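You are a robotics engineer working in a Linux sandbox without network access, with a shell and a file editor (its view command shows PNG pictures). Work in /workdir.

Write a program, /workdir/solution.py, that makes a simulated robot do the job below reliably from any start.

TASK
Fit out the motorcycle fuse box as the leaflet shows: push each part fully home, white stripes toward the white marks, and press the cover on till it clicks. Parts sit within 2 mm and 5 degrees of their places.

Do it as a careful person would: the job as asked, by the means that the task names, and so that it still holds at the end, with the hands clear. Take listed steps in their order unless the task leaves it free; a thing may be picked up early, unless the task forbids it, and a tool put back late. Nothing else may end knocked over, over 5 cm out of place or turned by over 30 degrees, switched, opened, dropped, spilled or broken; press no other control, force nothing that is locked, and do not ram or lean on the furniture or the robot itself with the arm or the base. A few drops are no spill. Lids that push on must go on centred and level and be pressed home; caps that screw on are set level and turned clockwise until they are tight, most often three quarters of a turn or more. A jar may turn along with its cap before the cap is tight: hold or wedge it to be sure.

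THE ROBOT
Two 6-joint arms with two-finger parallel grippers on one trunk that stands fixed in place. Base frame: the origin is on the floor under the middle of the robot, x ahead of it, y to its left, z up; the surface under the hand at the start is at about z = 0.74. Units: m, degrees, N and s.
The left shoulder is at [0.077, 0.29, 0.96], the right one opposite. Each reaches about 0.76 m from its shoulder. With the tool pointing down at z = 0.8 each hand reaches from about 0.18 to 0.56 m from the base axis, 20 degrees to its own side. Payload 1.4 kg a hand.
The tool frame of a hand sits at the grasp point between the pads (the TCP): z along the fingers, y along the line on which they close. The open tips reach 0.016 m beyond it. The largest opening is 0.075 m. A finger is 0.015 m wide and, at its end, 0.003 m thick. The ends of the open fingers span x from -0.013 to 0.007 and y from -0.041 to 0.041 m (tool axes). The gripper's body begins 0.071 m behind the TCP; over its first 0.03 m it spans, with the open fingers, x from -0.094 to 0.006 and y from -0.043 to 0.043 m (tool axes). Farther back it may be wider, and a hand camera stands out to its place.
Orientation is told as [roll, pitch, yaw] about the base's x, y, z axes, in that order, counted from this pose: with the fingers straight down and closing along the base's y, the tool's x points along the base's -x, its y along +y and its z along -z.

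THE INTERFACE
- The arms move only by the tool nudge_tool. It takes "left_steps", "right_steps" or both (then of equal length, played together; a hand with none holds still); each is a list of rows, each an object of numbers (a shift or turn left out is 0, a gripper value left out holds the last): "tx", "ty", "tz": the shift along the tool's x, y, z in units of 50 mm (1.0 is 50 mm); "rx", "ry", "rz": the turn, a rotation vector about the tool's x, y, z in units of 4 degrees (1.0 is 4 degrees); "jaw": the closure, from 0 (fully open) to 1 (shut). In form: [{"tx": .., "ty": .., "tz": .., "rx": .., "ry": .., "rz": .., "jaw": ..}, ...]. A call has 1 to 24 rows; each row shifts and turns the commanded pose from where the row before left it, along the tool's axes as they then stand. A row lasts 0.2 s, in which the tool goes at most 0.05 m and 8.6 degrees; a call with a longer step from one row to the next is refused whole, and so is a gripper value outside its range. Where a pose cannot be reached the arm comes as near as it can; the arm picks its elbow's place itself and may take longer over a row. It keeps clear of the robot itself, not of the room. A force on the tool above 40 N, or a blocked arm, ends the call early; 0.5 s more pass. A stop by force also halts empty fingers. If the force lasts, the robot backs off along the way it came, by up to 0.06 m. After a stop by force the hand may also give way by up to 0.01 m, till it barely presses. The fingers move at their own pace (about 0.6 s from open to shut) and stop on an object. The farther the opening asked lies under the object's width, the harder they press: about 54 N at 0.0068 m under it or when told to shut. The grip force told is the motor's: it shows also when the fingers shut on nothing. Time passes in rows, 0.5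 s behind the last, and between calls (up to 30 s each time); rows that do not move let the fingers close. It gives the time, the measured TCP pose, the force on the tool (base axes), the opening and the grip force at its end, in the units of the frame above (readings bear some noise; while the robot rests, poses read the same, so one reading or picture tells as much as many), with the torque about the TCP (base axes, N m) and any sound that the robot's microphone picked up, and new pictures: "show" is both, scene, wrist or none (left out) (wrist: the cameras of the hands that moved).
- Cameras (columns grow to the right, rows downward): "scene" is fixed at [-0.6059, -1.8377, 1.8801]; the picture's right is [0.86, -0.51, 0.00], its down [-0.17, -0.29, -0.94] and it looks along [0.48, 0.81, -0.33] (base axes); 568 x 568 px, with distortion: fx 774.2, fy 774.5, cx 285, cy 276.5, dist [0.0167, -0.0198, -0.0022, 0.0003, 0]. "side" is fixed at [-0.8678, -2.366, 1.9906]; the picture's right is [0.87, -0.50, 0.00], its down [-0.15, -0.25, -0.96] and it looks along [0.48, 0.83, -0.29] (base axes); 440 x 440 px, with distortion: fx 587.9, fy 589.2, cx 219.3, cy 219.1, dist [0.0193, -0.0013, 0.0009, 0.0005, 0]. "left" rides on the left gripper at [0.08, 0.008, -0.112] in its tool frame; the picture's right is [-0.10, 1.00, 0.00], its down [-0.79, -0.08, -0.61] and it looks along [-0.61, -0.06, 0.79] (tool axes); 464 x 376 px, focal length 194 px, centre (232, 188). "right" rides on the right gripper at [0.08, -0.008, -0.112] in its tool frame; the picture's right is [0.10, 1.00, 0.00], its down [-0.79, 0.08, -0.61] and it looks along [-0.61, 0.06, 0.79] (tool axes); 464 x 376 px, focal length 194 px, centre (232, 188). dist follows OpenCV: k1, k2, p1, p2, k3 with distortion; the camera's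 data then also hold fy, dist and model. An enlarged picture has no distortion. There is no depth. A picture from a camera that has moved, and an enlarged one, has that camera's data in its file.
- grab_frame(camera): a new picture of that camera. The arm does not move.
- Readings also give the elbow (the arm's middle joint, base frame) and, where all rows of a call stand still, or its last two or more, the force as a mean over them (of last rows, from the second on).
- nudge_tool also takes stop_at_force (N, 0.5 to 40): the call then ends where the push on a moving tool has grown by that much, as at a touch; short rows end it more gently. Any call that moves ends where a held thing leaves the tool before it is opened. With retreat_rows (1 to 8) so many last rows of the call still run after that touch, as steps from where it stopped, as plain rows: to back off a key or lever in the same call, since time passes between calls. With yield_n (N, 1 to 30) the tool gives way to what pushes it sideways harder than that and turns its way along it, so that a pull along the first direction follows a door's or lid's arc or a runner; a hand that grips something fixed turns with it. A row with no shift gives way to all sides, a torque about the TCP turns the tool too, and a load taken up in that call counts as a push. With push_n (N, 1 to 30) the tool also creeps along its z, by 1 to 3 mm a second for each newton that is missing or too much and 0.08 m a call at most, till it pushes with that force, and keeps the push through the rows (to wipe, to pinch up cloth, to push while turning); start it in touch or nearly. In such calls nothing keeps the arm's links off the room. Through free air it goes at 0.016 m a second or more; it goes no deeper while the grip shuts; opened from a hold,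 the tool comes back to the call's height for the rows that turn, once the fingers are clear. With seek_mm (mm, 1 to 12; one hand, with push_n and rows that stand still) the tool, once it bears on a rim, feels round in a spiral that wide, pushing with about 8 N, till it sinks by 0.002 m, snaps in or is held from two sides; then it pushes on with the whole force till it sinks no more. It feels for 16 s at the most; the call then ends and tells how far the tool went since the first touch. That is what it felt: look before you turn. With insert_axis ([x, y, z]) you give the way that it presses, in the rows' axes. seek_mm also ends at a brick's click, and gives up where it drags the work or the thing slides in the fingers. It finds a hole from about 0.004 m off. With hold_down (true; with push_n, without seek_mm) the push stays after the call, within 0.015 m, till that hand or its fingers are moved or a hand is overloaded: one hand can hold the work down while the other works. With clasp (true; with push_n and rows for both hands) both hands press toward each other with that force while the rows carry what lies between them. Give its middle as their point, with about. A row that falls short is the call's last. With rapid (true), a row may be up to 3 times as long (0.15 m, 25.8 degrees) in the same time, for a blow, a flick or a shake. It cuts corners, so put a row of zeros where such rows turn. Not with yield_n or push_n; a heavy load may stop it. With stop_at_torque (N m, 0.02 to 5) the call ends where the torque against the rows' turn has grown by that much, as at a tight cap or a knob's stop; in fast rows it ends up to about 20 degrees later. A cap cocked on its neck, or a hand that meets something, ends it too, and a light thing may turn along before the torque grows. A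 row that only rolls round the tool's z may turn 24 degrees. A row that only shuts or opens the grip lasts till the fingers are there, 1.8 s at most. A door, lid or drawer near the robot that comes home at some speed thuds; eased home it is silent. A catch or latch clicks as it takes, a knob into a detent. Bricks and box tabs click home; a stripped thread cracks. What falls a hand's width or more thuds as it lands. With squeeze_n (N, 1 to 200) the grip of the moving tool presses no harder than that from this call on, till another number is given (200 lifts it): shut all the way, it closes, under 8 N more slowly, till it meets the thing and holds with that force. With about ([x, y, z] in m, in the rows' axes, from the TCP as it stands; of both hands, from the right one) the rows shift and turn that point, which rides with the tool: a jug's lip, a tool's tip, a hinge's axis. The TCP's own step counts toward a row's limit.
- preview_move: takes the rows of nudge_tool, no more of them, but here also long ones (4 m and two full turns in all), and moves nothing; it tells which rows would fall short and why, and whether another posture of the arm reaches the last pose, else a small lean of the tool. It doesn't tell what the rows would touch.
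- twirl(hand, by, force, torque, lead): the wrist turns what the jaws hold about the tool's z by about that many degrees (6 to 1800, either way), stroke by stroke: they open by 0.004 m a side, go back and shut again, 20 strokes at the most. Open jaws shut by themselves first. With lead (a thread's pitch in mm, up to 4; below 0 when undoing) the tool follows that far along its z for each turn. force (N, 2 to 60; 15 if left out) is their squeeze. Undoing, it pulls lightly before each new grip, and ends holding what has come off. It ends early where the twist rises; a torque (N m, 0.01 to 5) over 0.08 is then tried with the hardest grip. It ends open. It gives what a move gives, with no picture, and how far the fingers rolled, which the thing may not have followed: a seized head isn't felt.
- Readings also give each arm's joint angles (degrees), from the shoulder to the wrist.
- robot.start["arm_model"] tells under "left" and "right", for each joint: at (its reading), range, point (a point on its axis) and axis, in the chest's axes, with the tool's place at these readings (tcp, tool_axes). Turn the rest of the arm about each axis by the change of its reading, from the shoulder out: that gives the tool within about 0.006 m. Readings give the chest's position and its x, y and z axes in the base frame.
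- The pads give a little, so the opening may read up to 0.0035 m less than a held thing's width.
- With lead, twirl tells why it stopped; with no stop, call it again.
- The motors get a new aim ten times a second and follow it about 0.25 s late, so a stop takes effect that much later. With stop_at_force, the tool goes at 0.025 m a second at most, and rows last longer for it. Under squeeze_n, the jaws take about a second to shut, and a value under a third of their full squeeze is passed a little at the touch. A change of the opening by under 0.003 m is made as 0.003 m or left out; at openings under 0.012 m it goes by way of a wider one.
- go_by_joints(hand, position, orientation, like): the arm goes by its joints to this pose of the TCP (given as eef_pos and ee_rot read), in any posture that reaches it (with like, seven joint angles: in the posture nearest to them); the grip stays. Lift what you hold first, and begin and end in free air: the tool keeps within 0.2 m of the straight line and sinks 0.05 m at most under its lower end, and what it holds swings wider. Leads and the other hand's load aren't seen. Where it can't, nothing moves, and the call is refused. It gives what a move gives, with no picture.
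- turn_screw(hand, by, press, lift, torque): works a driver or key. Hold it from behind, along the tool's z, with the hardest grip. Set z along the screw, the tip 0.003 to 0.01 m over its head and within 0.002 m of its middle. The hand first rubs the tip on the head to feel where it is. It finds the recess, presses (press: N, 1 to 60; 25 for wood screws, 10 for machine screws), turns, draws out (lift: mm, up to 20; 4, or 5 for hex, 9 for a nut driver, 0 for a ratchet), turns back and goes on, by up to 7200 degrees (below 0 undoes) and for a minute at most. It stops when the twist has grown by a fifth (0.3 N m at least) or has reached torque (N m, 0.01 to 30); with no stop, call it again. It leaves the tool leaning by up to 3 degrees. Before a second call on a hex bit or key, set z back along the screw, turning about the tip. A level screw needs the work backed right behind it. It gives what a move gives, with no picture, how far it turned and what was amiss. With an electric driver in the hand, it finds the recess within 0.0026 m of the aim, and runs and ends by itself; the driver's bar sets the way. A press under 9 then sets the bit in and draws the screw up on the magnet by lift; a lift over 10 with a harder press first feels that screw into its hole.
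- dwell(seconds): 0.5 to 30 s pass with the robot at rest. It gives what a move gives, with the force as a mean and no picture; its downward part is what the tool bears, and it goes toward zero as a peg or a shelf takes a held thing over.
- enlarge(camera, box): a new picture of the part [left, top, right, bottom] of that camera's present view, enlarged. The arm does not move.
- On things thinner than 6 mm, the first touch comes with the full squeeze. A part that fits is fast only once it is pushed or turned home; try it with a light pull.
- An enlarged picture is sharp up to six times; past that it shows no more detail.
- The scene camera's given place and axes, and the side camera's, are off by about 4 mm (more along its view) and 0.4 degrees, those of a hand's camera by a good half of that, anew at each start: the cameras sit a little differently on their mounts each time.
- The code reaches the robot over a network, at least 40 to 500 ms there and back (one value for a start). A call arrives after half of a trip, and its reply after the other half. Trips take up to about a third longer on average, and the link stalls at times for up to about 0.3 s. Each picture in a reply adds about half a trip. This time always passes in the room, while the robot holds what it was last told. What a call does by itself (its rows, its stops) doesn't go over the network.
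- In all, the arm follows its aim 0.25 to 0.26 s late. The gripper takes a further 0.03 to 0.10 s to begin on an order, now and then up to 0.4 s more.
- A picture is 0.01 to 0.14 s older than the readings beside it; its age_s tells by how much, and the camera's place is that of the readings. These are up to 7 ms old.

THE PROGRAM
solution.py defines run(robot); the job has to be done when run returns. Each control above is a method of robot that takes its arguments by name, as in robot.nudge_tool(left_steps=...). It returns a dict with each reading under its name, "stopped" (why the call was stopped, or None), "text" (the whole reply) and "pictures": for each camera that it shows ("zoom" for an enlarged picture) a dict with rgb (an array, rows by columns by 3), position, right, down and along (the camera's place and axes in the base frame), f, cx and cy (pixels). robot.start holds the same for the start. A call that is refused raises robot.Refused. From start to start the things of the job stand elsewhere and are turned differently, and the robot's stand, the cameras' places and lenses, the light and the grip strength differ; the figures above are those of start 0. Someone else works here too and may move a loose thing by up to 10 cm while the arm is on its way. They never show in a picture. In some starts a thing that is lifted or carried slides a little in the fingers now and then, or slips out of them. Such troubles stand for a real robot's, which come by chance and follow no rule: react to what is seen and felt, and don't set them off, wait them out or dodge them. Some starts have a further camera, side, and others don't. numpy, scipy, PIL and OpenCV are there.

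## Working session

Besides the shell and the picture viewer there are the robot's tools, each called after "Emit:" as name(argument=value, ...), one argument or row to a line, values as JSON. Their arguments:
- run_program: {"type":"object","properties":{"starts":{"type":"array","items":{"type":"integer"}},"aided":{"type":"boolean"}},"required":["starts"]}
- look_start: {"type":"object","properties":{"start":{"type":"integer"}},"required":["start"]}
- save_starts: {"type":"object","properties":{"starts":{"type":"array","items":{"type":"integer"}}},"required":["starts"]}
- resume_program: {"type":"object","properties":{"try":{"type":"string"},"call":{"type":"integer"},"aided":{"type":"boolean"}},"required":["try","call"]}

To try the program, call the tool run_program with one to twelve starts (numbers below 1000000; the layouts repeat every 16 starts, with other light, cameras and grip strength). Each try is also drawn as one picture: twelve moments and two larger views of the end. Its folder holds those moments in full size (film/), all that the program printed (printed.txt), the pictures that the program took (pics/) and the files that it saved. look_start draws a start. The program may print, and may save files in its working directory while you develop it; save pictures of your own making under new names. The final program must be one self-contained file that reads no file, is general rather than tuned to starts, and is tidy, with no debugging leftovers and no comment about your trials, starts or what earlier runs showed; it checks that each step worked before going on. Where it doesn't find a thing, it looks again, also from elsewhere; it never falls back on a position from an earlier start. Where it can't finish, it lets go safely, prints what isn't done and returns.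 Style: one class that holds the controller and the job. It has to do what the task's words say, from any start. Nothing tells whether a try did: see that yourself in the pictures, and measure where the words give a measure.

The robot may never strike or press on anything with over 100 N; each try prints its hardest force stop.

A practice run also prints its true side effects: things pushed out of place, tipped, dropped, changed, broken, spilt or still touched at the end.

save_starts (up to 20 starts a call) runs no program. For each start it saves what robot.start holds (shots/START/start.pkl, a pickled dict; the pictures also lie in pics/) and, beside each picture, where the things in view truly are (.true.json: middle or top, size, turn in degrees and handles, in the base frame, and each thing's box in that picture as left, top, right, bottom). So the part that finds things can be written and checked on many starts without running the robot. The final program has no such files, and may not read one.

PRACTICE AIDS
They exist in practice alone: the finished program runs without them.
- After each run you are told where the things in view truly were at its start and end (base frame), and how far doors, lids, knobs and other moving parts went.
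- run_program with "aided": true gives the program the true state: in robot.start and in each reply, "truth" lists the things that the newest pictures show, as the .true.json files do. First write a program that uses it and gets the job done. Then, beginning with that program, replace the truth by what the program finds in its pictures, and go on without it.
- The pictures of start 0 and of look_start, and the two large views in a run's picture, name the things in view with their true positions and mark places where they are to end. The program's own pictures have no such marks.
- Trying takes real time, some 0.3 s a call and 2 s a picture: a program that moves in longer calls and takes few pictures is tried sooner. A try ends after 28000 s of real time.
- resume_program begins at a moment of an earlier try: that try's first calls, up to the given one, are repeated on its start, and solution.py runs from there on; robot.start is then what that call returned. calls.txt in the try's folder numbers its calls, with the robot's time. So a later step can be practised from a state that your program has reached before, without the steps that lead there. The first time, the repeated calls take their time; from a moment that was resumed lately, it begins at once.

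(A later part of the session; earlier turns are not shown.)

```bash
cd /workdir && cat src/g_core.py src/h_move.py
```

```text
# ---------------------------------------------------------------- the controller

class Trouble(Exception):
    """A step did not work out."""


class FuseBoxFitter:
    """Fits out the fuse box. All poses are kept in one frame, which is tied to the box as it is first seen."""

    def __init__(self, robot):
        self.robot = robot
        self.reading = dict(robot.start)
        self.heard = []
        self.shunned = []
        self.glances = []
        self.hands = [self.new_hand(name, side) for name, side in SIDES.items()]
        self.box = Record(shape=box_shape(), pose=None)
        self.parts = [new_part(*line) for line in LEAFLET]
        self.holders = [new_part(kind, kind, "slate") for kind in ("relay holder", "fuse holder")]
        self.leaflet = Record(shape=leaflet_shape(), pose=None)
        self.furniture = [(shape([block((-300, 150), (-420, 420), (700, 950))]), pose()),
                          (shape([block((100, 1300), (-900, 900), (-100, -1))]), pose(None, TABLE * EZ))]

    def new_hand(self, name, side):
        aim = read_pose(self.reading, name)
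        joints = arm_joints(side, aim)
        mount = inverse(aim) @ camera_pose(self.reading["pictures"][name])
        return Record(name=name, side=side, aim=aim, motors=joints, links=joints, wound=np.zeros(6),
                      errors=np.zeros(18),
                      base=pose(), zeros=np.zeros(6), tip=pose(), sightings=[],
                      mount=mount, eye=mount, table=None, load=None, grasp=None, width=0.0)

    def other(self, hand):
        return self.hands[hand is self.hands[0]]

    # ------------------------------------------------------------ where the hands truly are

    def note(self, hand, read):
        """Follows the motors by a pose that was read, and the links through their play."""
        motors = arm_joints(hand.side, read)
        if np.isfinite(motors).all():
            hand.motors, hand.links = motors, np.clip(hand.links, motors - PLAY, motors + PLAY)

    def call(self, control, **arguments):
        reply = getattr(self.robot, control)(**arguments)
        self.reading = reply
        self.heard += [line for line in reply["text"].splitlines() if line.startswith("heard")]
        for hand in self.hands:
            self.note(hand, read_pose(self.reading, hand.name))
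        return reply

    def tool(self, hand, links=None):
        """The true pose of a hand's tool, now or at these joint angles."""
        return hand.base @ arm_pose(hand.side, (hand.links if links is None else links) + hand.zeros) @ hand.tip

    def links_for(self, hand, poses):
        return arm_joints(hand.side, inverse(hand.base) @ poses @ inverse(hand.tip)) - hand.zeros

    def spare(self, hand, poses):
        """How far the joints stay from their limits at these poses; negative out of reach."""
        links = self.links_for(hand, poses)
        return np.nan_to_num(np.minimum(links - LIMITS[0], LIMITS[1] - links).min(axis=-1), nan=-1.0)

    def opening(self, hand):
        return self.reading[hand.name + "_grip_width"]

    def force(self, hand):
        return np.array(self.reading.get(hand.name + "_mean force", self.reading[hand.name + "_contact_force"]))

    def learn_arm(self, hand, seen):
        """Fits the arm's joint and base errors to all its sightings of the box, this one included."""
        tool = self.tool(hand)
        lever = np.eye(6)
        lever[:3, 3:] = np.cross(np.eye(3), tool[:3, 3] - seen.pose[:3, 3]).T
        spread = lever @ np.linalg.inv(seen.info) @ lever.T + np.linalg.inv(belief(0.5, 0.12))
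        hand.sightings.append((hand.links, self.box.pose @ inverse(seen.pose) @ tool, np.linalg.inv(spread)))
        prior, origin = np.diag(ARM_DOUBTS ** -2.0), pose(None, shoulder(hand.side))
        for step in range(4):
            normal, pull = prior.copy(), -prior @ hand.errors
            for links, true, weight in hand.sightings[:12] + hand.sightings[12:][-40:]:
                tool, points, axes = arm_chain(hand.side, links + hand.zeros)
                axes = np.vstack([np.eye(3), axes])
                points = np.vstack([[shoulder(hand.side)] * 3, points])
                slopes = np.c_[np.eye(6, 3), np.c_[np.cross(axes, tool[:3, 3] - points), axes].T,
                               np.kron(np.eye(2), tool[:3, :3])]
                miss = twist_to(hand.base @ tool @ hand.tip, true)
                weight = weight / (1 + (step > 1) * miss @ weight @ miss / 30)
                normal += slopes.T @ weight @ slopes
                pull += slopes.T @ weight @ miss
            hand.errors = hand.errors + np.linalg.solve(normal, pull)
            hand.base = nudged(origin, hand.errors[:6]) @ inverse(origin)
            hand.zeros, hand.tip = hand.errors[6:12], nudged(pose(), hand.errors[12:])

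    # ------------------------------------------------------------ moving

    def command(self, hand, aims, jaw=None, still=3, **options):
        """Plays commanded poses of a hand, then some still rows. Tells whether a touch ended them."""
        aims = aims + (aims[-1:] or [hand.aim]) * still
        for first in range(0, len(aims), 24):
            path = [hand.aim] + aims[first:first + 24]
            rows = [rows_between(a, b) for a, b in zip(path, path[1:])]
            if jaw is not None:
                rows[0]["jaw"] = jaw
            reply = self.call("nudge_tool", **{hand.name + "_steps": rows}, **options)
            hand.aim = path[-1]
            for change in np.nan_to_num(np.diff(arm_joints(hand.side, np.array(path)), axis=0)):
                hand.wound = np.clip(hand.wound + change, -SLACK, SLACK)
            if reply["stopped"] or "out of reach" in reply["text"]:
                hand.aim = read_pose(reply, hand.name)
                if "as was asked" in (reply["stopped"] or ""):
                    return True
                hand.wound = np.zeros(6)
                raise Trouble(reply["stopped"] or "the arm fell short")
        return False

    def aimed_joints(self, hand):
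        joints = arm_joints(hand.side, hand.aim)
        return joints if np.isfinite(joints).all() else hand.motors

    def aims_along(self, hand, path, step=0.04):
        """Commanded poses that take the links along a path of joint angles, with friction and play taken up."""
        joints, wound = [self.aimed_joints(hand)], hand.wound
        for change in np.diff([hand.links, *path], axis=0):
            change = change + (np.sign(change) * SLACK - wound) * np.minimum(np.abs(change) / (0.3 * DEG), 0.8)
            wound = np.clip(wound + change, -SLACK, SLACK)
            joints.append(np.clip(joints[-1] + change, *STOPS))
        aims = []
        for start, end in zip(joints, joints[1:]):
            ends = [arm_pose(hand.side, start + share * (end - start)) for share in np.linspace(0, 1, 5)]
            distance, angle = 4 * np.max([apart(a, b) for a, b in zip(ends, ends[1:])], axis=0)
            count = int(max(distance / step, angle / (8 * DEG), np.abs(end - start).max() / (10 * DEG))) + 1
            aims += [arm_pose(hand.side, start + (end - start) * (k + 1) / count) for k in range(count)]
        return aims

    def allowed(self, hand, path):
        """Whether the robot would follow a path of joint angles without stopping short of itself."""
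        aims = [hand.aim] + self.aims_along(hand, path)
        aims = [aims[k] for k in np.unique(np.linspace(0, len(aims) - 1, 25).round().astype(int))]
        try:
            reply = self.robot.preview_move(**{hand.name + "_steps": list(map(rows_between, aims, aims[1:]))})
        except self.robot.Refused:
            return True
        return "fall short" not in reply["text"]

    def line(self, hand, goal, step=0.01, **options):
        """Moves the tool straight to a pose."""
        start = self.tool(hand)
        twist = twist_to(start, goal)
        count = int(max(np.linalg.norm(twist[:3]) / step, np.linalg.norm(twist[3:]) / (5 * DEG))) + 1
        poses = np.array([nudged(start, twist * (k + 1) / count) for k in range(count)])
        if self.spare(hand, poses[-1]) < -6 * DEG or not np.isfinite(self.links_for(hand, poses)).all():
            raise Trouble("out of reach")
        return self.command(hand, self.aims_along(hand, self.links_for(hand, poses)), **options)

    def slopes(self, hand):
        """How the tool's place moves with each joint."""
        tool, points, axes = arm_chain(hand.side, hand.links + hand.zeros)
        return np.cross(axes, tool[:3, 3] - points).T

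    def settle(self, hand, goal, within=1.0, tries=5):
        """Corrects the tool's place till the motors tell that it is within these mm, along the base's axes."""
        weights, shares = 1 / (np.ones(3) * within), np.array([1, 0.5, 0, 1, 0, 0])
        weights = weights / weights.max()
        for _ in range(tries):
            miss = twist_to(self.tool(hand), goal)
            if (np.abs(miss[:3]) <= np.array(within) * MM).all() and np.linalg.norm(miss[3:]) < 1.3 * DEG:
                return
            if self.force(hand)[2] > 12:
                return
            if np.linalg.norm(miss[3:]) > 1.3 * DEG or np.linalg.norm(miss[:3]) > 4 * MM:
                self.line(hand, goal)
                continue
            slopes = self.slopes(hand) * weights[:, None] * shares
            change = 0.9 * shares * np.linalg.solve(slopes.T @ slopes + 0.002 * np.eye(6), slopes.T @ (miss[:3] * weights))
            self.command(hand, self.aims_along(hand, [hand.links + change]))

    def bear(self, hand, force):
        """Makes a tool that stands on something push straight down with about this force."""
        change = GIVE * (((self.force(hand) - force * EZ) * (0.6, 0.6, 1)) @ self.slopes(hand))
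        joints, count = self.aimed_joints(hand), 3 + int(np.abs(change).max() / (3 * DEG))
        self.command(hand, [arm_pose(hand.side, np.clip(joints + change * (k + 1) / count, *STOPS))
                            for k in range(count)])

    def grip(self, hand, opening, **options):
        self.command(hand, [], jaw_for(opening), still=2, **options)

    # ------------------------------------------------------------ looking

    def gripper(self, hand, opening=None):
        return hand_shape(hand.side, round(2000 * (self.opening(hand) if opening is None else opening)) / 2)

    def holder_of(self, part):
        return next((hand for hand in self.hands if hand.load is part), None)

    def place_of(self, part):
        hand = self.holder_of(part)
        return self.tool(hand) @ hand.grasp if hand else part.pose

    def things(self, *without):
        """Shapes and poses of the box, the parts and the hands, without these."""
        things = [(thing.shape, self.place_of(thing)) for thing in [self.box, self.leaflet] + self.holders + self.parts
                  if not any(thing is other for other in without)]
        things += [(self.gripper(hand), self.tool(hand)) for hand in self.hands
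                   if not any(hand is other for other in without)]
        return [(body, place) for body, place in things if place is not None]

    def look(self, hand, point=None, width=None):
        """A view of the hand's camera; with a point, enlarged to show this width in metres round it."""
        whole = self.robot.start["pictures"][hand.name]
        size = np.array(whole["rgb"].shape[1::-1], float)
        corner, span = np.zeros(2), size
        if point is not None:
            local = apply(inverse(self.tool(hand) @ hand.eye), point)
            depth = max(local[2], 0.03)
            span = size * np.clip(width * whole["f"] * np.linalg.norm(local) / depth ** 2 / size[0], 1 / 6, 1)
            middle = local[:2] / depth * whole["f"] + (whole["cx"], whole["cy"])
            corner = np.clip(middle - span / 2, 0, size - span)
        picture = self.robot.enlarge(camera=hand.name, box=[*map(float, corner), *map(float, corner + span)])
        picture = picture["pictures"]["zoom"]
        self.note(hand, camera_pose(picture) @ inverse(hand.mount))
        return Record(rgb=picture["rgb"].astype(np.float32), f=picture["f"], read=camera_pose(picture),
                      centre=np.array([picture["cx"], picture["cy"]]), camera=self.tool(hand) @ hand.eye,
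                      table=hand.table, blockers=[], cache={},
                      hands=[(self.gripper(own), self.tool(own)) for own in self.hands])

    def find_fingers(self, hand):
        """Learns where the camera truly sits on the hand, from the open fingertips."""
        view = self.look(hand, self.tool(hand)[:3, 3], 0.12)
        hand.mount = inverse(read_pose(self.reading, hand.name)) @ view.read
        view.camera, fingers, prior = hand.mount, self.gripper(hand), belief(4, 0.25)
        found = [slide_search(fingers, pose(None, hand.mount[:3, 2] * depth * MM), view, 36, 2)
                 for depth in range(-12, 13, 3)]
        fit = max((fit_edges(fingers, place, [view], prior, pose(), (5, 3, 2, 2), 4)
                   for _, place in sorted(found, key=lambda f: -f[0])[:3]), key=lambda f: f.support)
        if fit.support > 0.55:
            hand.eye = inverse(fit.pose) @ hand.mount
        return fit.support > 0.55

    def sight_box(self, hand, view, doubt=0.0):
        """Fits the box in a view, searching this far in metres first, and learns from it. Gives the fit or None."""
        view.blockers = self.things(self.box)
        starts = [self.box.pose]
        if doubt:
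            reach = doubt * view.f / np.linalg.norm(self.box.pose[:3, 3] - view.camera[:3, 3])
            found = [slide_search(self.box.shape, nudged(self.box.pose, np.r_[view.camera[:3, 2] * depth, 0, 0, yaw]),
                                  view, reach, 3)
                     for depth in np.array([-0.5, 0, 0.5]) * doubt for yaw in np.array([-2, 0, 2]) * doubt]
            starts = [place for _, place in sorted(found, key=lambda f: -f[0])[:3]]
        prior = belief(2 + 500 * doubt, 0.5 + 200 * doubt)
        fit = max((fit_edges(self.box.shape, start, [view], prior, reaches=(8, 6, 4, 3, 2, 2)) for start in starts),
                  key=lambda f: f.support)
        if fit.support < 0.62 or fit.count < 60:
            return None
        self.learn_arm(hand, fit)
        return fit

    # ------------------------------------------------------------ keeping clear

    def obstacles(self, hand, *without):
        """What a hand and its load must keep clear of."""
        return self.things(hand, hand.load, *without) + self.furniture

    def clearance(self, hand, place, things, opening=None):
        return (room(self.gripper(hand, opening), place, things) - HAND_MARGINS).min()

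    def forearm(self, hand, links):
        """Points along an arm from its elbow to its wrist."""
        points = apply(hand.base, arm_chain(hand.side, links + hand.zeros)[1])
        return np.vstack([np.linspace(points[2], points[3], 6), points[4]])

    def arms_apart(self, hand, links, other_links):
        """How far the two arms' links are from each other and from the opposite hand."""
        arms, least = (self.forearm(hand, links), self.forearm(self.other(hand), other_links)), 1.0
        for own, tool in zip(arms, (self.tool(self.other(hand), other_links), self.tool(hand, links))):
            balls = apply(tool, np.array([(0, 0, -30), (-44, 0, -70), (-44, 0, -140), (80, 0, -120)]) * MM)
            least = min(least, np.linalg.norm(own[:, None] - balls, axis=2).min() - 0.09)
        return min(least, np.linalg.norm(arms[0][:, None] - arms[1], axis=2).min() - 0.09)

    def path_clearance(self, hand, path, things, opening, enough):
        least = 1.0
        for start, end in zip(path, path[1:]):
            for links in np.linspace(start, end, 2 + int(np.abs(end - start) @ [36, 36, 30, 20, 16, 10])):
                tool = self.tool(hand, links)
                least = min(least, self.clearance(hand, tool, things, opening),
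                            self.arms_apart(hand, links, self.other(hand).links))
                if hand.load:
                    least = min(least, room(hand.load.shape, tool @ hand.grasp, things).min())
                if least < enough:
                    return least
        return least

    def travel(self, hand, goal, opening=None):
        """Takes a hand through free air to a pose or to joint angles, over the things on the table."""
        start, goal = hand.links, goal if goal.ndim == 1 else self.links_for(hand, goal)
        widest = max(self.opening(hand), opening or 0)
        things = self.obstacles(hand) + [LOW_AIR]
        ends = min(self.path_clearance(hand, [links, links], things, widest, -1) for links in (start, goal))

        def raised(links, height):
            lifted = shifted(self.tool(hand, links), height * EZ)
            if self.spare(hand, lifted) > 2 * DEG:
                return self.links_for(hand, lifted)
            return links - np.array([0, 1.7, 0, 0, 0, 0]) * height

        routes = [[start, goal]]
        for height in (0.04, 0.09, 0.15):
            first, last = raised(start, height), raised(goal, height)
            routes += [[start, raised((start + goal) / 2, height), goal], [start, first, last, goal]]
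        for height in (0.04, 0.12):
            first, last = raised(start, height), raised(goal, height)
            drawn_in = [np.r_[links[0], PARKED[1:4], links[4:]] for links in (start, goal)]
            routes += [[start, first, np.r_[first[:4], last[4:]], last, goal],
                       [start, first, np.r_[last[:4], first[4:]], last, goal], [start, first, *drawn_in, last, goal]]
        for need in (min(15 * MM, ends - 2 * MM), min(6 * MM, ends - 4 * MM)):
            for route in routes:
                if self.path_clearance(hand, route, things, widest, need) >= need and self.allowed(hand, route[1:]):
                    self.command(hand, self.aims_along(hand, route[1:]), None if opening is None else jaw_for(opening))
                    return
        raise Trouble("no free way")

    def park(self, hand):
        parked = PARKED * [hand.side, 1, 1, 1, 1, 1]
        if np.abs(hand.links - parked).max() > 3 * DEG:
            self.travel(hand, parked)

    def viewpoints(self, hand, point, distances):
        """Reachable tool poses from which the camera sees a point beyond the fingertips."""
        poses = []
        aside = inverse(hand.eye @ pose(turn(24 * DEG * EX)))
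        for steep, bearing, roll in itertools.product((10, 25, 40, 52, 64), range(0, 360, 20), range(0, 360, 30)):
            rotation = turn(bearing * DEG * EZ) @ turn((180 - steep) * DEG * EY) @ turn(roll * DEG * EZ)
            poses += [pose(rotation, point - distance * rotation[:, 2]) @ aside for distance in distances]
        poses = np.array(poses)
        return poses[self.spare(hand, poses) > 8 * DEG]

    def go_to_first(self, hand, poses, opening=None):
        """Travels to the first of these poses that is free. Tells whether there was one."""
        things = self.obstacles(hand) + [LOW_AIR]
        for place in poses:
            links = self.links_for(hand, place)
            if self.path_clearance(hand, [links, links], things, opening, 0) > 15 * MM:
                self.travel(hand, links, opening)
                return True
        return False

    # ------------------------------------------------------------ finding the box

    def find_box(self, hand):
        """Finds the box in a wide view, and learns what colour the table has for this camera."""
        for pitch, y, turns in ((25, 0.05, (0,)), (25, 0.2, range(-30, 31, 6)), (10, -0.1, range(-30, 31, 6))):
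            self.travel(hand, pose(turn(-pitch * DEG * EY) @ FINGERS_DOWN, (0.36, y * hand.side, 1.0)))
            view = self.look(hand)
            view.blockers = view.hands
            near = np.array(list(itertools.product(np.arange(0.3, 0.46, 0.01), np.arange(-0.3, 0.3, 0.01), [TABLE])))
            pixels = project(view, near)[0]
            hand.table = np.median(sample(view.rgb, pixels[None, inside(view, pixels)])[0], axis=0)
            places = [pose(turn(angle * DEG * EZ), (x, y, TABLE)) for angle in turns
                      for x in np.arange(0.46, 0.7, 0.04) for y in np.arange(-0.32, 0.33, 0.04)]
            found = sorted((slide_search(self.box.shape, place, view, 14, 1) for place in places), key=lambda f: -f[0])
            fit = max((fit_edges(self.box.shape, place, [view], belief(20, 4), reaches=(4, 3, 2, 2), spacing=3)
                       for _, place in found[:8]), key=evidence)
            if fit.support > 0.55 and fit.count > 100:
                if self.box.pose is None:
                    heading = np.arctan2(fit.pose[1, 0], fit.pose[0, 0])
                    self.box.pose = pose(turn(heading * EZ), (*fit.pose[:2, 3], TABLE))
                self.learn_arm(hand, fit)
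                return
        raise Trouble("the fuse box was not found")

    def find_leaflet(self, hand):
        """Finds the leaflet's board behind the box, to keep clear of it."""
        views = []
        for y in (0.15, 0.0, 0.3):
            self.travel(hand, pose(turn(-42 * DEG * EY) @ FINGERS_DOWN, (0.42, self.box.pose[1, 3] + y, 1.02)))
            views.append(self.look(hand))
            views[-1].blockers = self.things()
            places = [self.box.pose @ pose(turn(angle * DEG * EZ), (x, y, 0)) for angle in range(-12, 13, 4)
                      for x in np.arange(0.11, 0.28, 0.02) for y in np.arange(-0.1, 0.32, 0.03)]
            found = sorted((slide_search(self.leaflet.shape, place, views[-1], 8, 2) for place in places),
                           key=lambda f: -f[0])
            fit = max((fit_edges(self.leaflet.shape, place, views, belief((15, 15, 2), (0.5, 0.5, 3)),
                                 pose(place[:3, :3], (*place[:2, 3], TABLE))) for _, place in found[:12]), key=evidence)
            if fit.support > 0.55 and fit.count > 60:
                break
        self.leaflet.pose = fit.pose

    def calibrate(self, hand):
        """Looks at the box from postures that differ widely, to learn the arm's errors."""
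        middle, visited, seen = apply(self.box.pose, (0, 0, 0.03)), [hand.links], 0
        for _ in range(12):
            poses = self.viewpoints(hand, middle, (0.22, 0.3))
            poses = poses[poses[:, 2, 3] > TABLE + 0.13]
            novelty = np.linalg.norm(self.links_for(hand, poses)[:, None] - visited, axis=2).min(axis=1)
            if not self.go_to_first(hand, poses[np.argsort(-novelty if seen else novelty)], 0.075):
                break
            visited.append(hand.links)
            seen += bool(self.sight_box(hand, self.look(hand, middle, 0.28), 0.035 if seen < 2 else 0.012))
            if seen == 6:
                return
        if seen < 3:
            raise Trouble("the fuse box could not be measured")
```

```bash
cd /workdir && cat src/i_plan.py src/j_survey.py
```

```text
    # ------------------------------------------------------------ planning

    def strain(self, hand, poses):
        """A cost that grows near the joints' limits and near postures that failed, and is infinite out of reach."""
        spare = self.spare(hand, poses)
        cost = (1 - spare / (20 * DEG)).clip(0) ** 2
        for own, links in self.shunned:
            if own is hand:
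                cost = cost + np.exp(-(((self.links_for(hand, poses) - links) / (20 * DEG)) ** 2).sum(axis=-1))
        return np.where(spare > 2 * DEG, cost, np.inf)

    def access(self, hand, place, width, things):
        """The cost of coming down on a tool pose from above, and the opening that there is room for."""
        strain = self.strain(hand, np.array([place, shifted(place, RISE * EZ)])).max()
        if np.isfinite(strain):
            for extra, cost in ((14, 0), (9, 0.3), (5, 1.0)):
                opening = min(width + extra * MM, 0.075)
                gap = self.clearance(hand, place, things, opening)
                if gap > 0.2 * MM:
                    return strain + cost, opening
        return np.inf, None

    def seat_cost(self, part, hold):
        """How ill a hold suits pushing a part in."""
        if hold.pose[2, 2] > -0.45 or abs(hold.pose[2, 1]) > 0.3 or hold.area < 15:
            return np.inf
        off_centre = abs(hold.spot @ np.cross(hold.pose[:3, 1], EZ)) / (0.1 if part.kind == "cover" else 0.012)
        lean, sideways = np.arccos(min(1, -hold.pose[2, 2])) / (50 * DEG), abs(hold.pose[1, 2])
        return 40 / hold.area + lean ** 3 + 3 * sideways ** 2 + off_centre

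    def seating(self, hand, part, hold):
        """The cheapest way to put a part home with this hold."""
        if hand.name not in hold.seating:
            best, grip = Record(cost=np.inf, take=None), self.seat_cost(part, hold)
            for seat in seats_of(part) if np.isfinite(grip) else ():
                place, things = self.box.pose @ seat @ hold.pose, self.things(part, *self.hands) + self.furniture
                cost, opening = self.access(hand, place, hold.width, things)
                if grip + cost < best.cost and self.clearance(hand, place, things, hold.width) > MM:
                    best = Record(cost=grip + cost, take=None, seat=self.box.pose @ seat, opening=opening)
            hold.seating[hand.name] = best
        return hold.seating[hand.name]

    def seat_holds(self, hand, part):
        """The holds with which a hand reaches a part's seat, with their least costs, the cheapest first."""
        if not part.seat_holds:
            angles = {"flasher": range(0, 180, 20), "cover": (0,)}.get(part.kind, (0, 90))
            found = holds(part, [turn(a * DEG * EZ) @ EX for a in angles], (EZ, 1.5 * MM), -EZ, range(-56, 57, 7))
            poses, grips = np.array([hold.pose for hold in found]), [self.seat_cost(part, hold) for hold in found]
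            for own in self.hands:
                costs = grips + np.min([self.strain(own, self.box.pose @ seat @ poses) for seat in seats_of(part)], axis=0)
                order = [k for k in np.argsort(costs)[:500] if np.isfinite(costs[k])]
                marks = [apply(found[k].pose, finger_marks(found[k].width + 5 * MM)) for k in order]
                part.seat_holds[own.name] = Record(costs=costs[order], holds=[found[k] for k in order],
                                                   marks=np.array(marks, np.float32).reshape(-1, *finger_marks(0).shape))
        return part.seat_holds[hand.name]

    def finger_gap(self, giver, give, take):
        """How near the hands come to each other while a part changes from one hold to the other."""
        taker, least = self.other(giver), 1.0
        for loose_give, back_give, loose_take, back_take in (
                (0, 0, 0, 0), (0, 0, 10, 0), (8, 0, 0, 0), (0, 0, 10, 14), (8, 14, 0, 0), (0, 0, 10, 30), (8, 30, 0, 0)):
            gap = gaps(self.gripper(giver, give.width + loose_give * MM), drawn_back(give.pose, back_give * MM),
                       self.gripper(taker, take.width + loose_take * MM), drawn_back(take.pose, back_take * MM))
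            least = min(least, (gap - HAND_MARGINS - HAND_MARGINS[:, None]).min())
            if least < MM:
                break
        return least

    def meeting(self, giver, part, give, take):
        """A pose of the part in free air at which both hands reach it with these holds, and its cost."""
        taker = self.other(giver)
        spots = np.array(list(itertools.product((0.36, 0.43), (-0.1, 0, 0.1), (TABLE + 0.09, TABLE + 0.15))))
        places = np.tile(np.eye(4), (len(spots) * len(TURNS), 1, 1))
        places[:, :3, :3], places[:, :3, 3] = np.tile(TURNS, (len(spots), 1, 1)), np.repeat(spots, len(TURNS), axis=0)
        costs = 4 * (places[:, 2, 3] - TABLE - 0.09)
        for hand, hold in ((giver, give), (taker, take)):
            for back in (0, RISE):
                costs = costs + self.strain(hand, places @ drawn_back(hold.pose, back)) / 2
                places, costs = places[np.isfinite(costs)], costs[np.isfinite(costs)]
            sights = places[:, :3, :3] @ unit(part.shape.middle - (hold.pose @ hand.eye)[:3, 3])
            costs = costs + 0.25 * (1 + sights[:, 2])
        things = self.things(part, *self.hands) + self.furniture + [LOW_AIR]
        for k in np.argsort(costs)[:25]:
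            tools = places[k] @ give.pose, places[k] @ take.pose
            if (self.arms_apart(giver, self.links_for(giver, tools[0]), self.links_for(taker, tools[1])) > 0.01
                    and all(self.clearance(hand, tool, things, 0.075) > 12 * MM
                            for hand, tool in zip((giver, taker), tools))):
                return places[k], costs[k]
        return None, np.inf

    def onward(self, hand, part, hold):
        """The cheapest way home for a part held like this: straight on, or by way of the other hand."""
        if hand.name not in hold.onward:
            taker, best, searches = self.other(hand), self.seating(hand, part, hold), 0
            takes, fingers = self.seat_holds(taker, part), self.gripper(hand, hold.width)
            count = np.searchsorted(takes.costs, best.cost - HANDING - 0.2) if part.kind != "cover" else 0
            ends = fingers.first_planes
            planes = (fingers.planes[:ends[4]] @ inverse(hold.pose)).astype(np.float32)
            near = np.maximum.reduceat(takes.marks[:count] @ planes[:, :3].T + planes[:, 3], ends[:4], axis=2)
            near = near.min(axis=(1, 2), initial=1.0)
            bounds = takes.costs[:count] + handing_cost(near)
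            for k in np.argsort(bounds):
                if bounds[k] + 0.3 >= best.cost or searches == 3:
                    break
                take = takes.holds[k]
                cost = self.seating(taker, part, take).cost
                if cost + HANDING + 0.3 >= best.cost:
                    continue
                cost += handing_cost(self.finger_gap(hand, hold, take))
                if cost + 0.3 < best.cost:
                    place, extra = self.meeting(hand, part, hold, take)
                    searches += 1
                    if cost + extra < best.cost:
                        best = Record(cost=cost + extra, take=take, meeting=place)
            hold.onward[hand.name] = best
        return hold.onward[hand.name]

    def least_onward(self, hand, part, hold):
        """About the least that the way home can cost, known without working it out."""
        if hand.name in hold.onward:
            return hold.onward[hand.name].cost
        handed = HANDING + 0.7 + self.seat_holds(self.other(hand), part).costs.min(initial=np.inf)
        return min(self.seat_cost(part, hold) + 0.1, handed)

    def table_holds(self, part, askew=False):
        """Holds for a part as it lies, with their costs. Those askew turn the part as the fingers close."""
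        up = part.pose[2, :3]
        closings = [axis for axis in (EX, EY) if abs(axis @ up) < 0.5]
        if part.kind == "flasher":
            closings = [unit(np.cross(up, EZ))] if abs(up[2]) < 0.7 else [
                turn(a * DEG * EZ) @ EX for a in range(0, 180, 30)]
        if part.kind == "cover":
            closings = [axis for axis in (EX, EZ) if abs(axis @ up) < 0.5]
        if askew:
            closings = [turn(up * a * DEG) @ closings[0] for a in (range(-80, 91, 10) if part.kind != "cover" else ())]
        found = holds(part, closings, (up, (part.shape.corners @ up).min() + 0.5 * MM), -up, range(-63, 64, 7))
        return [(20 / hold.area + np.linalg.norm(hold.spot) / (4 * part.shape.radius)
                 + (np.arccos(np.clip(-hold.pose[:3, 2] @ up, -1, 1)) / (60 * DEG)) ** 2, hold)
                for hold in found if hold.width < 0.069]

    def picks(self, place, found):
        """The (cost, hand, hold) that are in reach for a part at this pose, the cheapest first."""
        picks = []
        for hand in self.hands if found else ():
            strains = self.strain(hand, place @ np.array([hold.pose for _, hold in found]))
            picks += [(cost, strain, hand, hold) for (cost, hold), strain in zip(found, strains) if np.isfinite(strain)]
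        return [(cost, hand, hold) for cost, _, hand, hold in sorted(picks, key=lambda p: p[0] + p[1])]

    def best_pick(self, part, place, found, limit=np.inf):
        """The cheapest of these holds with which a part at this pose gets home."""
        things, best = self.things(part, *self.hands) + self.furniture, None
        for cost, hand, hold in self.picks(place, found):
            least = cost + self.least_onward(hand, part, hold)
            if least < limit:
                extra, opening = self.access(hand, place @ hold.pose, hold.width, things)
                if least + extra < limit and cost + extra + self.onward(hand, part, hold).cost < limit:
                    limit = cost + extra + self.onward(hand, part, hold).cost
                    best = Record(cost=limit, hand=hand, hold=hold, opening=opening)
        return best

    def free_places(self, part, up):
        """Poses in which a part can be laid on the free table in front of the robot, and what each costs."""
        things = self.things(part, *self.hands) + self.furniture[2:]
        reach = round(part.shape.radius / MM)
        yard = shape([drum([(reach, 0), (reach, 30)], sides=8)])
        spots = [(room(yard, pose(None, (x, y, TABLE)), things).min(), x, y)
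                 for x in np.arange(0.3, 0.5, 0.03) for y in np.arange(-0.33, 0.34, 0.03)]
        spots = [(max(0, 1 - gap / 0.05) + 1.5 * abs(y) + 3 * abs(x - 0.37), x, y) for gap, x, y in spots if gap > 0.008]
        spots = sorted(spots)[:40]
        turned = [resting(part, up, yaw) for yaw in np.arange(24) * 15 * DEG]
        return (np.array([shifted(place, (x, y, TABLE)) for _, x, y in spots for place in turned]),
                np.repeat([cost for cost, _, _ in spots], len(turned)))

    def first_picks(self, part, found):
        """Some unlike ways to get hold of a part as it lies, whatever comes next."""
        things, firsts = self.things(part, *self.hands) + self.furniture, []
        for cost, hand, hold in self.picks(part.pose, found):
            if all(hand is not f.hand or apart(f.hold.pose, hold.pose)[1] > 25 * DEG for f in firsts):
                extra, opening = self.access(hand, part.pose @ hold.pose, hold.width, things)
                if np.isfinite(extra):
                    firsts.append(Record(cost=cost + extra, hand=hand, hold=hold, opening=opening))
            if len(firsts) == 8:
                break
        return firsts

    def best_move(self, part, firsts, found):
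        """Of these picks the one, and the place to lay the part, from which it gets home most cheaply."""
        places, costs = self.free_places(part, stable_up(part, part.pose))
        things = self.things(part, *self.hands) + self.furniture
        values, limit, table = np.full(len(places), UNPLANNED), np.inf, self.furniture[1:2]
        for cost, hold in sorted(found, key=lambda f: f[0]):
            for hand in self.hands:
                if cost + self.least_onward(hand, part, hold) < limit:
                    strains = self.strain(hand, places @ hold.pose)
                    if np.isfinite(self.access(hand, places[strains.argmin()] @ hold.pose, hold.width, table)[0]):
                        totals = cost + self.onward(hand, part, hold).cost + strains
                        values, limit = np.minimum(values, totals), min(limit, totals.min() + 0.3)
        totals = np.array([first.cost + self.strain(first.hand, places @ first.hold.pose) for first in firsts])
        totals = totals + 0.5 * costs + values
        best, tried = None, 0
        for i, k in zip(*np.unravel_index(np.argsort(totals, axis=None)[:400], totals.shape)):
            if not np.isfinite(totals[i, k]) or tried == 12 or (best and totals[i, k] + 0.1 > best.cost):
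                break
            first = firsts[i]
            extra, opening = self.access(first.hand, places[k] @ first.hold.pose, first.hold.width, things)
            if np.isfinite(extra):
                then, tried = self.best_pick(part, places[k], found, values[k] + 1.5), tried + 1
                cost = first.cost + extra + 0.5 * costs[k] + (then.cost if then else UNPLANNED)
                if not best or cost < best.cost:
                    best = Record(cost=cost, pick=first, place=places[k], opening=opening)
        return best

    # ------------------------------------------------------------ finding the loose things

    def overlook(self, point, distances, earlier=()):
        """Takes a camera to where it sees a point from above, and from another side than the earlier views."""
        hand = self.hands[int(point[1] < 0)]
        self.park(self.other(hand))
        poses = self.viewpoints(hand, point, distances)
        eyes = (poses @ hand.eye)[:, :3, 3]
        ways = unit(eyes - point)
        merit = (np.minimum(ways[:, 2], 0.92) - 0.2 * self.strain(hand, poses) - np.linalg.norm(eyes - point, axis=1)
                 - 0.05 * np.abs(self.links_for(hand, poses) - hand.links).max(axis=1))
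        for view in earlier:
            merit += np.minimum(np.linalg.norm(ways - unit(view.camera[:3, 3] - point), axis=1), 0.7)
        things = self.things(*self.hands) + self.furniture
        clear = (poses[k] for k in np.argsort(-merit)[:300] if poses[k, 2, 3] > TABLE + 0.09
                 and not hidden_by(things, eyes[k], np.array([point + 0.02 * unit(eyes[k] - point)]))[0])
        return hand if self.go_to_first(hand, clear, 0.075) else None

    def on_table(self, points, box_too=False):
        """Which points lie over the working part of the table, before the leaflet."""
        x, y = np.moveaxis(apply(inverse(self.box.pose), points)[..., :2], -1, 0)
        behind, aside = np.moveaxis(apply(inverse(self.leaflet.pose), points)[..., :2], -1, 0)
        return ((points[..., 0] > 0.22) & (np.abs(y) < 0.55) & (x < 0.24) & ((behind < 0) | (np.abs(aside) > 0.21))
                & (box_too | (np.abs(x) > 0.085) | (np.abs(y) > 0.105)))

    def loose(self):
        """The things that lie about on the table, the large ones first."""
        things = [thing for thing in self.holders + self.parts if not thing.home and not self.holder_of(thing)]
        return sorted(things, key=lambda thing: (thing.kind == "flasher", -thing.shape.radius))

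    def forget(self, thing):
        if self.place_of(thing) is not None:
            thing.last_seen = np.r_[apply(self.place_of(thing), thing.middle)[:2], TABLE]
        thing.pose = None

    def leads(self, view, thing):
        """Places where a view shows the thing's paint, in a patch wide enough, that no known thing explains."""
        grey = thing.paint in GREYS
        known = [other for other in self.holders + self.parts if grey or other.paint == thing.paint]
        known = [other for other in known + [self.leaflet] + [self.box] * grey if other is not thing]
        covers = [(other.shape, other.pose) for other in known if other.pose is not None]
        covered = silhouettes(view, covers + view.hands + self.furniture[2:]).astype(np.uint8)
        shown = painted(view, thing.paint) & (cv2.dilate(covered, np.ones((3, 3))) == 0)
        sizes, step = np.sort(np.ptp(thing.body, axis=0)), 1.5 * MM
        ground = np.stack(np.broadcast_arrays(np.arange(0.2, 0.86, step)[:, None], np.arange(-0.68, 0.62, step),
                                              TABLE + 0.7 * sizes[0]), axis=-1)
        pixels, depths = project(view, ground)
        shown = sample(shown.astype(np.float32), pixels / 2 - 0.25) * (inside(view, pixels) & (abs(depths - 0.28) < 0.23))
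        window = int(min(0.7 * sizes[1], 0.06) / step)
        count, labels = cv2.connectedComponents(np.uint8(cv2.blur(shown, (window, window)) > (0.72 if grey else 0.5)))
        patches = sorted((ground[labels == k] for k in range(1, count)), key=len, reverse=True)
        points = [patch.mean(axis=0) for patch in patches if len(patch) < 3 * sizes[1] * sizes[2] / step ** 2]
        return [point for point in points if self.on_table(point, not grey)]

    def guesses(self, thing, view, point, at_rest):
        """Poses in which a thing would show at a point: lying on what is there, or else turned any way."""
        pixel, levels = project(view, point)[0], [0]
        for under, level in [(self.box, 22), (self.box, SOCKET_TOP)] + [(holder, 16) for holder in self.holders]:
            if under.pose is not None and under is not thing:
                local = apply(inverse(under.pose), at_height(view, pixel, TABLE + (level + 10) * MM))
                levels += [level] * bool((np.abs(local[:2]) < under.shape.corners[:, :2].max(axis=0)).all())
        if at_rest:
            yaws = np.arange(0, 360, 30 if thing.kind == "flasher" else 15) * DEG
            rests = [(resting(thing, up, yaw), level) for up in resting_axes(thing) for yaw in yaws for level in levels]
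            rests += [(pose(turn(yaw * EZ)), level) for yaw in yaws for level in levels[1:]]
        else:
            rests = [(pose(rotation, -(thing.shape.corners @ rotation[2]).min() * EZ), levels[-1] / 2)
                     for rotation in TURNS[:900]]
        middles = [apply(rest, thing.middle) for rest, _ in rests]
        return [shifted(rest, at_height(view, pixel, TABLE + level * MM + middle[2]) - middle)
                for (rest, level), middle in zip(rests, middles)]

    def search(self, thing, view, point):
        """Unlike fits of a thing that shows near a point, the best first."""
        points = [lead for lead in self.leads(view, thing) if np.linalg.norm(lead - point) < 0.6 * thing.shape.radius + 0.012]
        point, fits = (points or [point])[0], []
        reach = (0.25 * thing.shape.radius + 7 * MM) * view.f / np.linalg.norm(point - view.camera[:3, 3])
        for at_rest in (True, False):
            prior = belief((8, 8, 3), 15 if thing.kind == "flasher" else (3, 3, 10)) if at_rest else belief(10, 15)
            if thing.shape.radius > 0.05:
                prior = belief((8, 8, 0.4), (0.2, 0.2, 10))
            found = sorted((slide_search(thing.shape, place, view, reach, 4)
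                            for place in self.guesses(thing, view, point, at_rest)), key=lambda f: -f[0])
            fits += [fit_edges(thing.shape, place, [view], prior, reaches=(12, 8, 6, 4, 3, 2, 2), spacing=4)
                     for _, place in found[:12 if at_rest else 24]]
            fits.sort(key=evidence, reverse=True)
            if fits[0].support > (0.55 if thing.kind == "flasher" else 0.72) or not points or thing.paint in ("slate", "clear"):
                break
        return [fit for k, fit in enumerate(fits) if not any(alike(thing, fit.pose, other.pose) for other in fits[:k])]

    def examine(self, thing, point):
        """Looks at a thing from near by, and from other sides till it is plain how it lies. Tells if it was there."""
        views, rivals, large = [], [], thing.shape.radius > 0.05
        for _ in range(3):
            hand = self.overlook(point, (0.27, 0.33) if large else (0.19, 0.24), views)
            if not hand:
                break
            view = self.look(hand, point, 0.4 if large and not views else 2 * thing.shape.radius + 0.07)
            view.blockers = self.things(thing)
            views.append(view)
            if rivals:
                fits = [(total, self.refit(thing, fit.pose, view, belief(2, 3), 5 * MM)) for total, fit in rivals[:4]]
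            else:
                fits = [(0, fit) for fit in self.search(thing, view, point)]
            fits = sorted(((total + evidence(fit), fit) for total, fit in fits), key=lambda f: -f[0])
            total, best = fits[0]
            if (best.count > 45 and best.support > LEAST_SUPPORT.get(thing.paint, 0.64) and shows_paint(view, thing, best.pose)
                    and apply(best.pose, thing.shape.corners)[:, 2].min() > TABLE - 7 * MM):
                rivals, point = fits, apply(best.pose, thing.middle)
                if len(fits) == 1 or total - fits[1][0] > 4 + 0.03 * best.count:
                    break
            elif not rivals and not any(np.linalg.norm(lead - point) < 0.06 for lead in self.leads(view, thing)):
                break
        if rivals:
            thing.pose = rivals[0][1].pose
        return bool(rivals)

    def review(self, view, refuted):
        """Checks the loose things that a wide view should show, and follows up its leads to missing ones."""
        for thing in self.loose():
            if thing.pose is not None:
                view.blockers = self.things(thing, *self.hands) + view.hands
                middle = apply(thing.pose, thing.middle)
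                pixel, depth = project(view, middle)
                if 0 < depth < 0.4 and inside(view, pixel, 12) and not hidden_by(view.blockers, view.camera[:3, 3], middle[None])[0]:
                    fit = self.refit(thing, thing.pose, view, belief(2, 2), 6 * MM)
                    if fit.support < 0.4 and not self.examine(thing, middle):
                        self.forget(thing)
        for thing in self.loose():
            for point in self.leads(view, thing)[:3] if thing.pose is None else ():
                if not any(kind == thing.kind + thing.paint and np.linalg.norm(point - place) < 0.02 for kind, place in refuted):
                    if self.examine(thing, point):
                        break
                    refuted.append((thing.kind + thing.paint, point))

    def survey(self, near, wanted=None):
        """Looks over the table patch by patch, from a point outward, till one thing or all of them are found."""
        cells = np.array(list(itertools.product(np.arange(0.25, 0.84, 0.025), np.arange(-0.6, 0.55, 0.025), [TABLE + 5 * MM])))
        cells = cells[self.on_table(cells)]
        distances, refuted = np.linalg.norm(cells[:, None] - cells, axis=2), []
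        unseen = 1 / (1 + (np.linalg.norm(cells - near, axis=1) / (0.06 if wanted else 0.3)) ** 2)
        point = near
        for _ in range(24):
            unseen[np.linalg.norm(cells - point, axis=1) < 0.04] = 0
            hand = self.overlook(point, (0.27, 0.33), self.glances[-2:] if wanted and wanted.pose is None else ())
            if hand:
                view = self.look(hand, point, 0.38)
                pixels, depths = project(view, cells)
                hidden = hidden_by(self.things(), view.camera[:3, 3], cells)
                unseen[inside(view, pixels, 16) & (depths < 0.45) & ~hidden] = 0
                self.glances.append(Record(camera=view.camera))
                self.review(view, refuted)
            if not unseen.any() or all(thing.pose is not None for thing in ([wanted] if wanted else self.loose())):
                return
            point = cells[(np.exp(-(distances / 0.1) ** 2) @ unseen * (unseen > 0)).argmax()]
```

```bash
cd /workdir && cat src/j_track.py src/k_steps.py src/m_job.py
```

```text
    # ------------------------------------------------------------ measuring parts

    def close_up(self, hand, part, place, margin=0.045):
        view = self.look(hand, apply(place, part.shape.middle), 2 * part.shape.radius + margin)
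        view.blockers = self.things(part)
        return view

    def refit(self, part, place, view, prior, doubt, starts=None):
        """Fits a part that lies within doubt metres of a pose, across the line of sight."""
        scale = view.f / np.linalg.norm(place[:3, 3] - view.camera[:3, 3])
        found = sorted((slide_search(part.shape, start, view, doubt * scale, 3) for start in starts or [place]),
                       key=lambda f: -f[0])
        return max((fit_edges(part.shape, start, [view], prior, place, (8, 6, 4, 3, 2, 2), 4)
                    for start in [place] + [start for _, start in found[:4]]), key=evidence)

    def track(self, hand, part, place, prior, doubt, sure=True):
        """The pose of a part that should lie near this one, as a hand's camera sees it."""
        fit = self.refit(part, place, self.close_up(hand, part, place), prior, doubt)
        if convincing(part, fit):
            return fit.pose
        if sure:
            raise Trouble("the part is not where it was")
        return place

    def still_holds(self, hand):
        return self.opening(hand) > max(0.4 * hand.width, hand.width - 5.5 * MM)

    def check_grasp(self, hand):
        """Measures how the part lies in the fingers, where it may have slid or turned."""
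        part, tool = hand.load, self.tool(hand)
        if not self.still_holds(hand):
            raise Trouble("the part has left the fingers")
        place = self.place_of(part)
        view = self.close_up(hand, part, place)
        fit = self.refit(part, place, view, belief((2, 0.5, 2), (1.5, 6, 1.5), tool), 4 * MM)
        if not convincing(part, fit):
            pivot = pose(None, apply(place, part.shape.middle))
            starts = [pivot @ pose(turn(tool[:3, 1] * a * DEG)) @ inverse(pivot) @ place for a in range(-60, 61, 10)]
            fit = self.refit(part, place, view, belief((6, 0.7, 6), (3, 30, 3), tool), 12 * MM, starts)
        if convincing(part, fit):
            hand.grasp = inverse(tool) @ fit.pose
        return convincing(part, fit)

    def watch(self, hand, part, seat):
        """Puts a hand where its camera sees the part go into this seat, from another side than the first hand."""
        worker = self.other(hand)
        above = shifted(seat, (2 * MM - part.shape.corners[:, 2].min()) * EZ)
        tool = above @ inverse(worker.grasp)
        point, own = seat[:3, 3] + 0.01 * EZ, (tool @ worker.eye)[:3, 3]
        poses = self.viewpoints(hand, point, (0.19, 0.24))
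        poses = poses[np.linalg.norm(poses[:, :3, 3] - tool[:3, 3], axis=1) > 0.06]
        eyes = (poses @ hand.eye)[:, :3, 3]
        things = self.things(part, *self.hands) + [(self.gripper(worker), tool)]
        marks = apply(above, np.vstack([part.shape.corners[::3], part.shape.corners[::5] * (1, 1, 0)]))
        merits = {}
        for eye in eyes:
            key = tuple(np.round(eye, 4))
            if key not in merits:
                way = unit(eye - point)
                merits[key] = (np.linalg.norm(np.cross(way, unit(own - point))) - 2 * abs(way[2] - 0.62)
                               - 2 * hidden_by(things, eye, marks).mean() - 3 * np.linalg.norm(eye - point))
        merit = np.array([merits[tuple(np.round(eye, 4))] for eye in eyes]) - self.strain(hand, poses)
        things += self.furniture + [LOW_AIR, (self.gripper(worker), shifted(tool, RISE * EZ))]
        worker_links = self.links_for(worker, tool)
        free = (place for place in poses[np.argsort(-merit)[:200]]
                if self.clearance(hand, place, things, 0.075) > 20 * MM
                and self.arms_apart(hand, self.links_for(hand, place), worker_links) > 0.015)
        return self.go_to_first(hand, free, 0.075)

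    def place_over_box(self, part, hands, leeway=0.0):
        """Where a part truly is over the box, if up to leeway higher than thought: a camera sees both at once."""
        place = self.place_of(part)
        spread = (1.5, 1.5, 1.5 + leeway / MM)
        info = belief(spread, 1.5)
        for hand in hands:
            view = self.look(hand, place[:3, 3], 2 * part.shape.radius + 0.07)
            view.blockers = self.things(self.box)
            box = fit_edges(self.box.shape, self.box.pose, [view], belief(1.5, 0.2), reaches=(12, 8, 6, 4, 3, 2, 2))
            doubt = 1.2
            if box.support > 0.6 and box.count > 30:
                view.camera, doubt = self.box.pose @ inverse(box.pose) @ view.camera, 0.25
            view.blockers = self.things(part)
            starts = [shifted(place, rise * EZ) for rise in np.arange(0, leeway + MM, 3 * MM)]
            fit = self.refit(part, place, view, belief(spread, 2), 3 * MM, starts)
            if convincing(part, fit):
                seen = np.linalg.inv(np.linalg.inv(fit.info) + np.linalg.inv(belief(doubt, 0.4)))
                sight_line = unit(place[:3, 3] - view.camera[:3, 3])
                along = np.r_[sight_line, 0, 0, 0] * 1.5 * MM
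                seen = np.linalg.inv(np.linalg.inv(seen) + np.outer(along, along))
                info = info + seen
                place = nudged(place, np.linalg.solve(info, seen @ twist_to(place, fit.pose)))
        return place

    # ------------------------------------------------------------ handling parts

    def close_on(self, hand, part, hold, place):
        """Shuts the fingers on a part at this pose, which squares it up between them."""
        self.grip(hand, 0, squeeze_n=SQUEEZE.get(part.kind, 200))
        if not hold.width - 4.5 * MM < self.opening(hand) < hold.width + 2.5 * MM:
            self.grip(hand, hold.width + 0.012)
            raise Trouble("the fingers missed the part")
        miss = twist_to(hold.pose, inverse(place) @ self.tool(hand))
        closing = hold.pose[:3, 1]
        miss = np.r_[miss[:3] - closing * (miss[:3] @ closing), closing * (miss[3:] @ closing)]
        hand.load, hand.grasp, hand.width = part, inverse(nudged(hold.pose, miss)), hold.width

    def let_go(self, hand, opening):
        if hand.load:
            hand.load.pose, hand.load = self.place_of(hand.load), None
        self.grip(hand, opening)

    def lift(self, hand, height=RISE):
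        self.line(hand, shifted(self.tool(hand), height * EZ))

    def lower(self, hand, height):
        """Takes the tool straight down to about this height, unless it comes to bear on something first."""
        for _ in range(3):
            drop = self.tool(hand)[2, 3] - height
            if (drop < 0.8 * MM or self.force(hand)[2] > 9
                    or self.line(hand, shifted(self.tool(hand), -drop * EZ), 0.002, stop_at_force=16)):
                return

    def come_down_on(self, part, pick):
        """Brings open fingers round a part on the table, by eye."""
        hand, hold = pick.hand, pick.hold
        self.park(self.other(hand))
        self.travel(hand, shifted(part.pose @ hold.pose, RISE * EZ), pick.opening)
        part.pose = self.track(hand, part, part.pose, belief((3, 3, 1.5), (1.5, 1.5, 6)), 7 * MM)
        self.line(hand, shifted(part.pose @ hold.pose, 0.016 * EZ), stop_at_force=20)
        part.pose = self.track(hand, part, part.pose, belief(1.2, (1, 1, 3)), 3 * MM)
        goal = part.pose @ hold.pose
        tips = apply(goal, self.gripper(hand).solids[0].points)[:, 2].min()
        on_table = tips < apply(part.pose, part.shape.corners)[:, 2].min() + 1.5 * MM
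        self.settle(hand, shifted(goal, 10 * MM * EZ), (1, 1, 4))
        self.lower(hand, goal[2, 3] - 2 * MM * on_table)
        if not on_table:
            self.settle(hand, goal, (1.2, 1.2, 1.8), 3)
        if self.tool(hand)[2, 3] > goal[2, 3] + 4 * MM:
            raise Trouble("the fingers came down on something")

    def pick_up(self, part, pick):
        self.come_down_on(part, pick)
        self.close_on(pick.hand, part, pick.hold, part.pose)
        self.lift(pick.hand)

    def hand_over(self, giver, way):
        part, taker, take = giver.load, self.other(giver), way.take
        self.park(taker)
        self.travel(giver, way.meeting @ inverse(giver.grasp))
        self.check_grasp(giver)
        self.travel(taker, drawn_back(self.place_of(part) @ take.pose, RISE), take.width + 0.010)
        if not self.allowed(taker, [self.links_for(taker, drawn_back(self.place_of(part) @ take.pose, -4 * MM))]):
            raise Trouble("the arms would meet")
        place = self.track(taker, part, self.place_of(part), belief(2, 2), 7 * MM)
        giver.grasp = inverse(self.tool(giver)) @ place
        self.line(taker, drawn_back(place @ take.pose, 0.018))
        place = self.track(taker, part, self.place_of(part), belief(1.2, 1.5), 3 * MM, sure=False)
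        giver.grasp = inverse(self.tool(giver)) @ place
        self.line(taker, place @ take.pose, stop_at_force=18)
        for _ in range(2):
            self.settle(taker, self.place_of(part) @ take.pose, 1.0, 3)
        self.close_on(taker, part, take, self.place_of(part))
        giver.load = None
        self.grip(giver, giver.width + 8 * MM)
        self.line(giver, drawn_back(self.tool(giver), RISE))

    def lay_down(self, hand, place, opening):
        goal = place @ inverse(hand.grasp)
        self.park(self.other(hand))
        self.travel(hand, shifted(goal, RISE * EZ))
        self.line(hand, shifted(goal, 8 * MM * EZ), stop_at_force=16)
        self.lower(hand, goal[2, 3] - MM)
        part = hand.load
        self.let_go(hand, opening)
        part.pose = place
        self.lift(hand)

    def snapped(self):
        return any("snap" in sound or "click" in sound for sound in self.heard)

    def push(self, hand, most):
        """Pushes down harder and harder till something snaps home, then eases off."""
        try:
            for force in range(14, most + 1, 4):
                if not self.snapped():
                    self.bear(hand, force)
        except Trouble:
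            pass
        for _ in range(3):
            if self.force(hand)[2] > 6:
                self.bear(hand, 2)

    def measure_over(self, hand, seat, cameras, leeway=0.0):
        """Measures the held part over its seat. Gives the twist from the seat to the part."""
        place = self.place_over_box(hand.load, cameras, leeway)
        hand.grasp = inverse(self.tool(hand)) @ place
        return twist_to(seat, place)

    def rub(self, hand, seat):
        """Moves a part that stands on its socket round over the slots, bearing on it lightly."""
        start = self.tool(hand)
        middle = np.r_[(seat @ inverse(hand.grasp))[:2, 3], start[2, 3]]
        shares = np.linspace(0, 1, 20)
        rounds = [middle + (2.2 * np.sin(2.6 * s) * turn(13 * s * EZ) @ EX - 3 * s * EZ) * MM for s in shares]
        path = self.links_for(hand, np.array([pose(start[:3, :3], point) for point in rounds]))
        self.command(hand, self.aims_along(hand, path), stop_at_force=20)

    def seek(self, hand, seat):
        down = self.tool(hand)[:3, :3].T @ -EZ
        self.call("nudge_tool", **{hand.name + "_steps": [{}] * 3}, push_n=7, seek_mm=3, insert_axis=list(map(float, down)))
        for _ in range(3):
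            if self.force(hand)[2] > 6:
                self.bear(hand, 2)

    # ------------------------------------------------------------ the job

    def get_ready(self):
        """Measures the robot's own errors and finds everything on the table."""
        for hand in self.hands:
            self.park(hand)
            self.find_fingers(hand)
        for hand in self.hands:
            self.find_box(hand)
            self.calibrate(hand)
            if self.leaflet.pose is None:
                self.find_leaflet(hand)
                self.furniture.append((shape([block((203, 500), (-700, -220), (0, 230))]), self.box.pose))
            self.park(hand)
        self.survey(self.box.pose[:3, 3] - 0.15 * EX)
```

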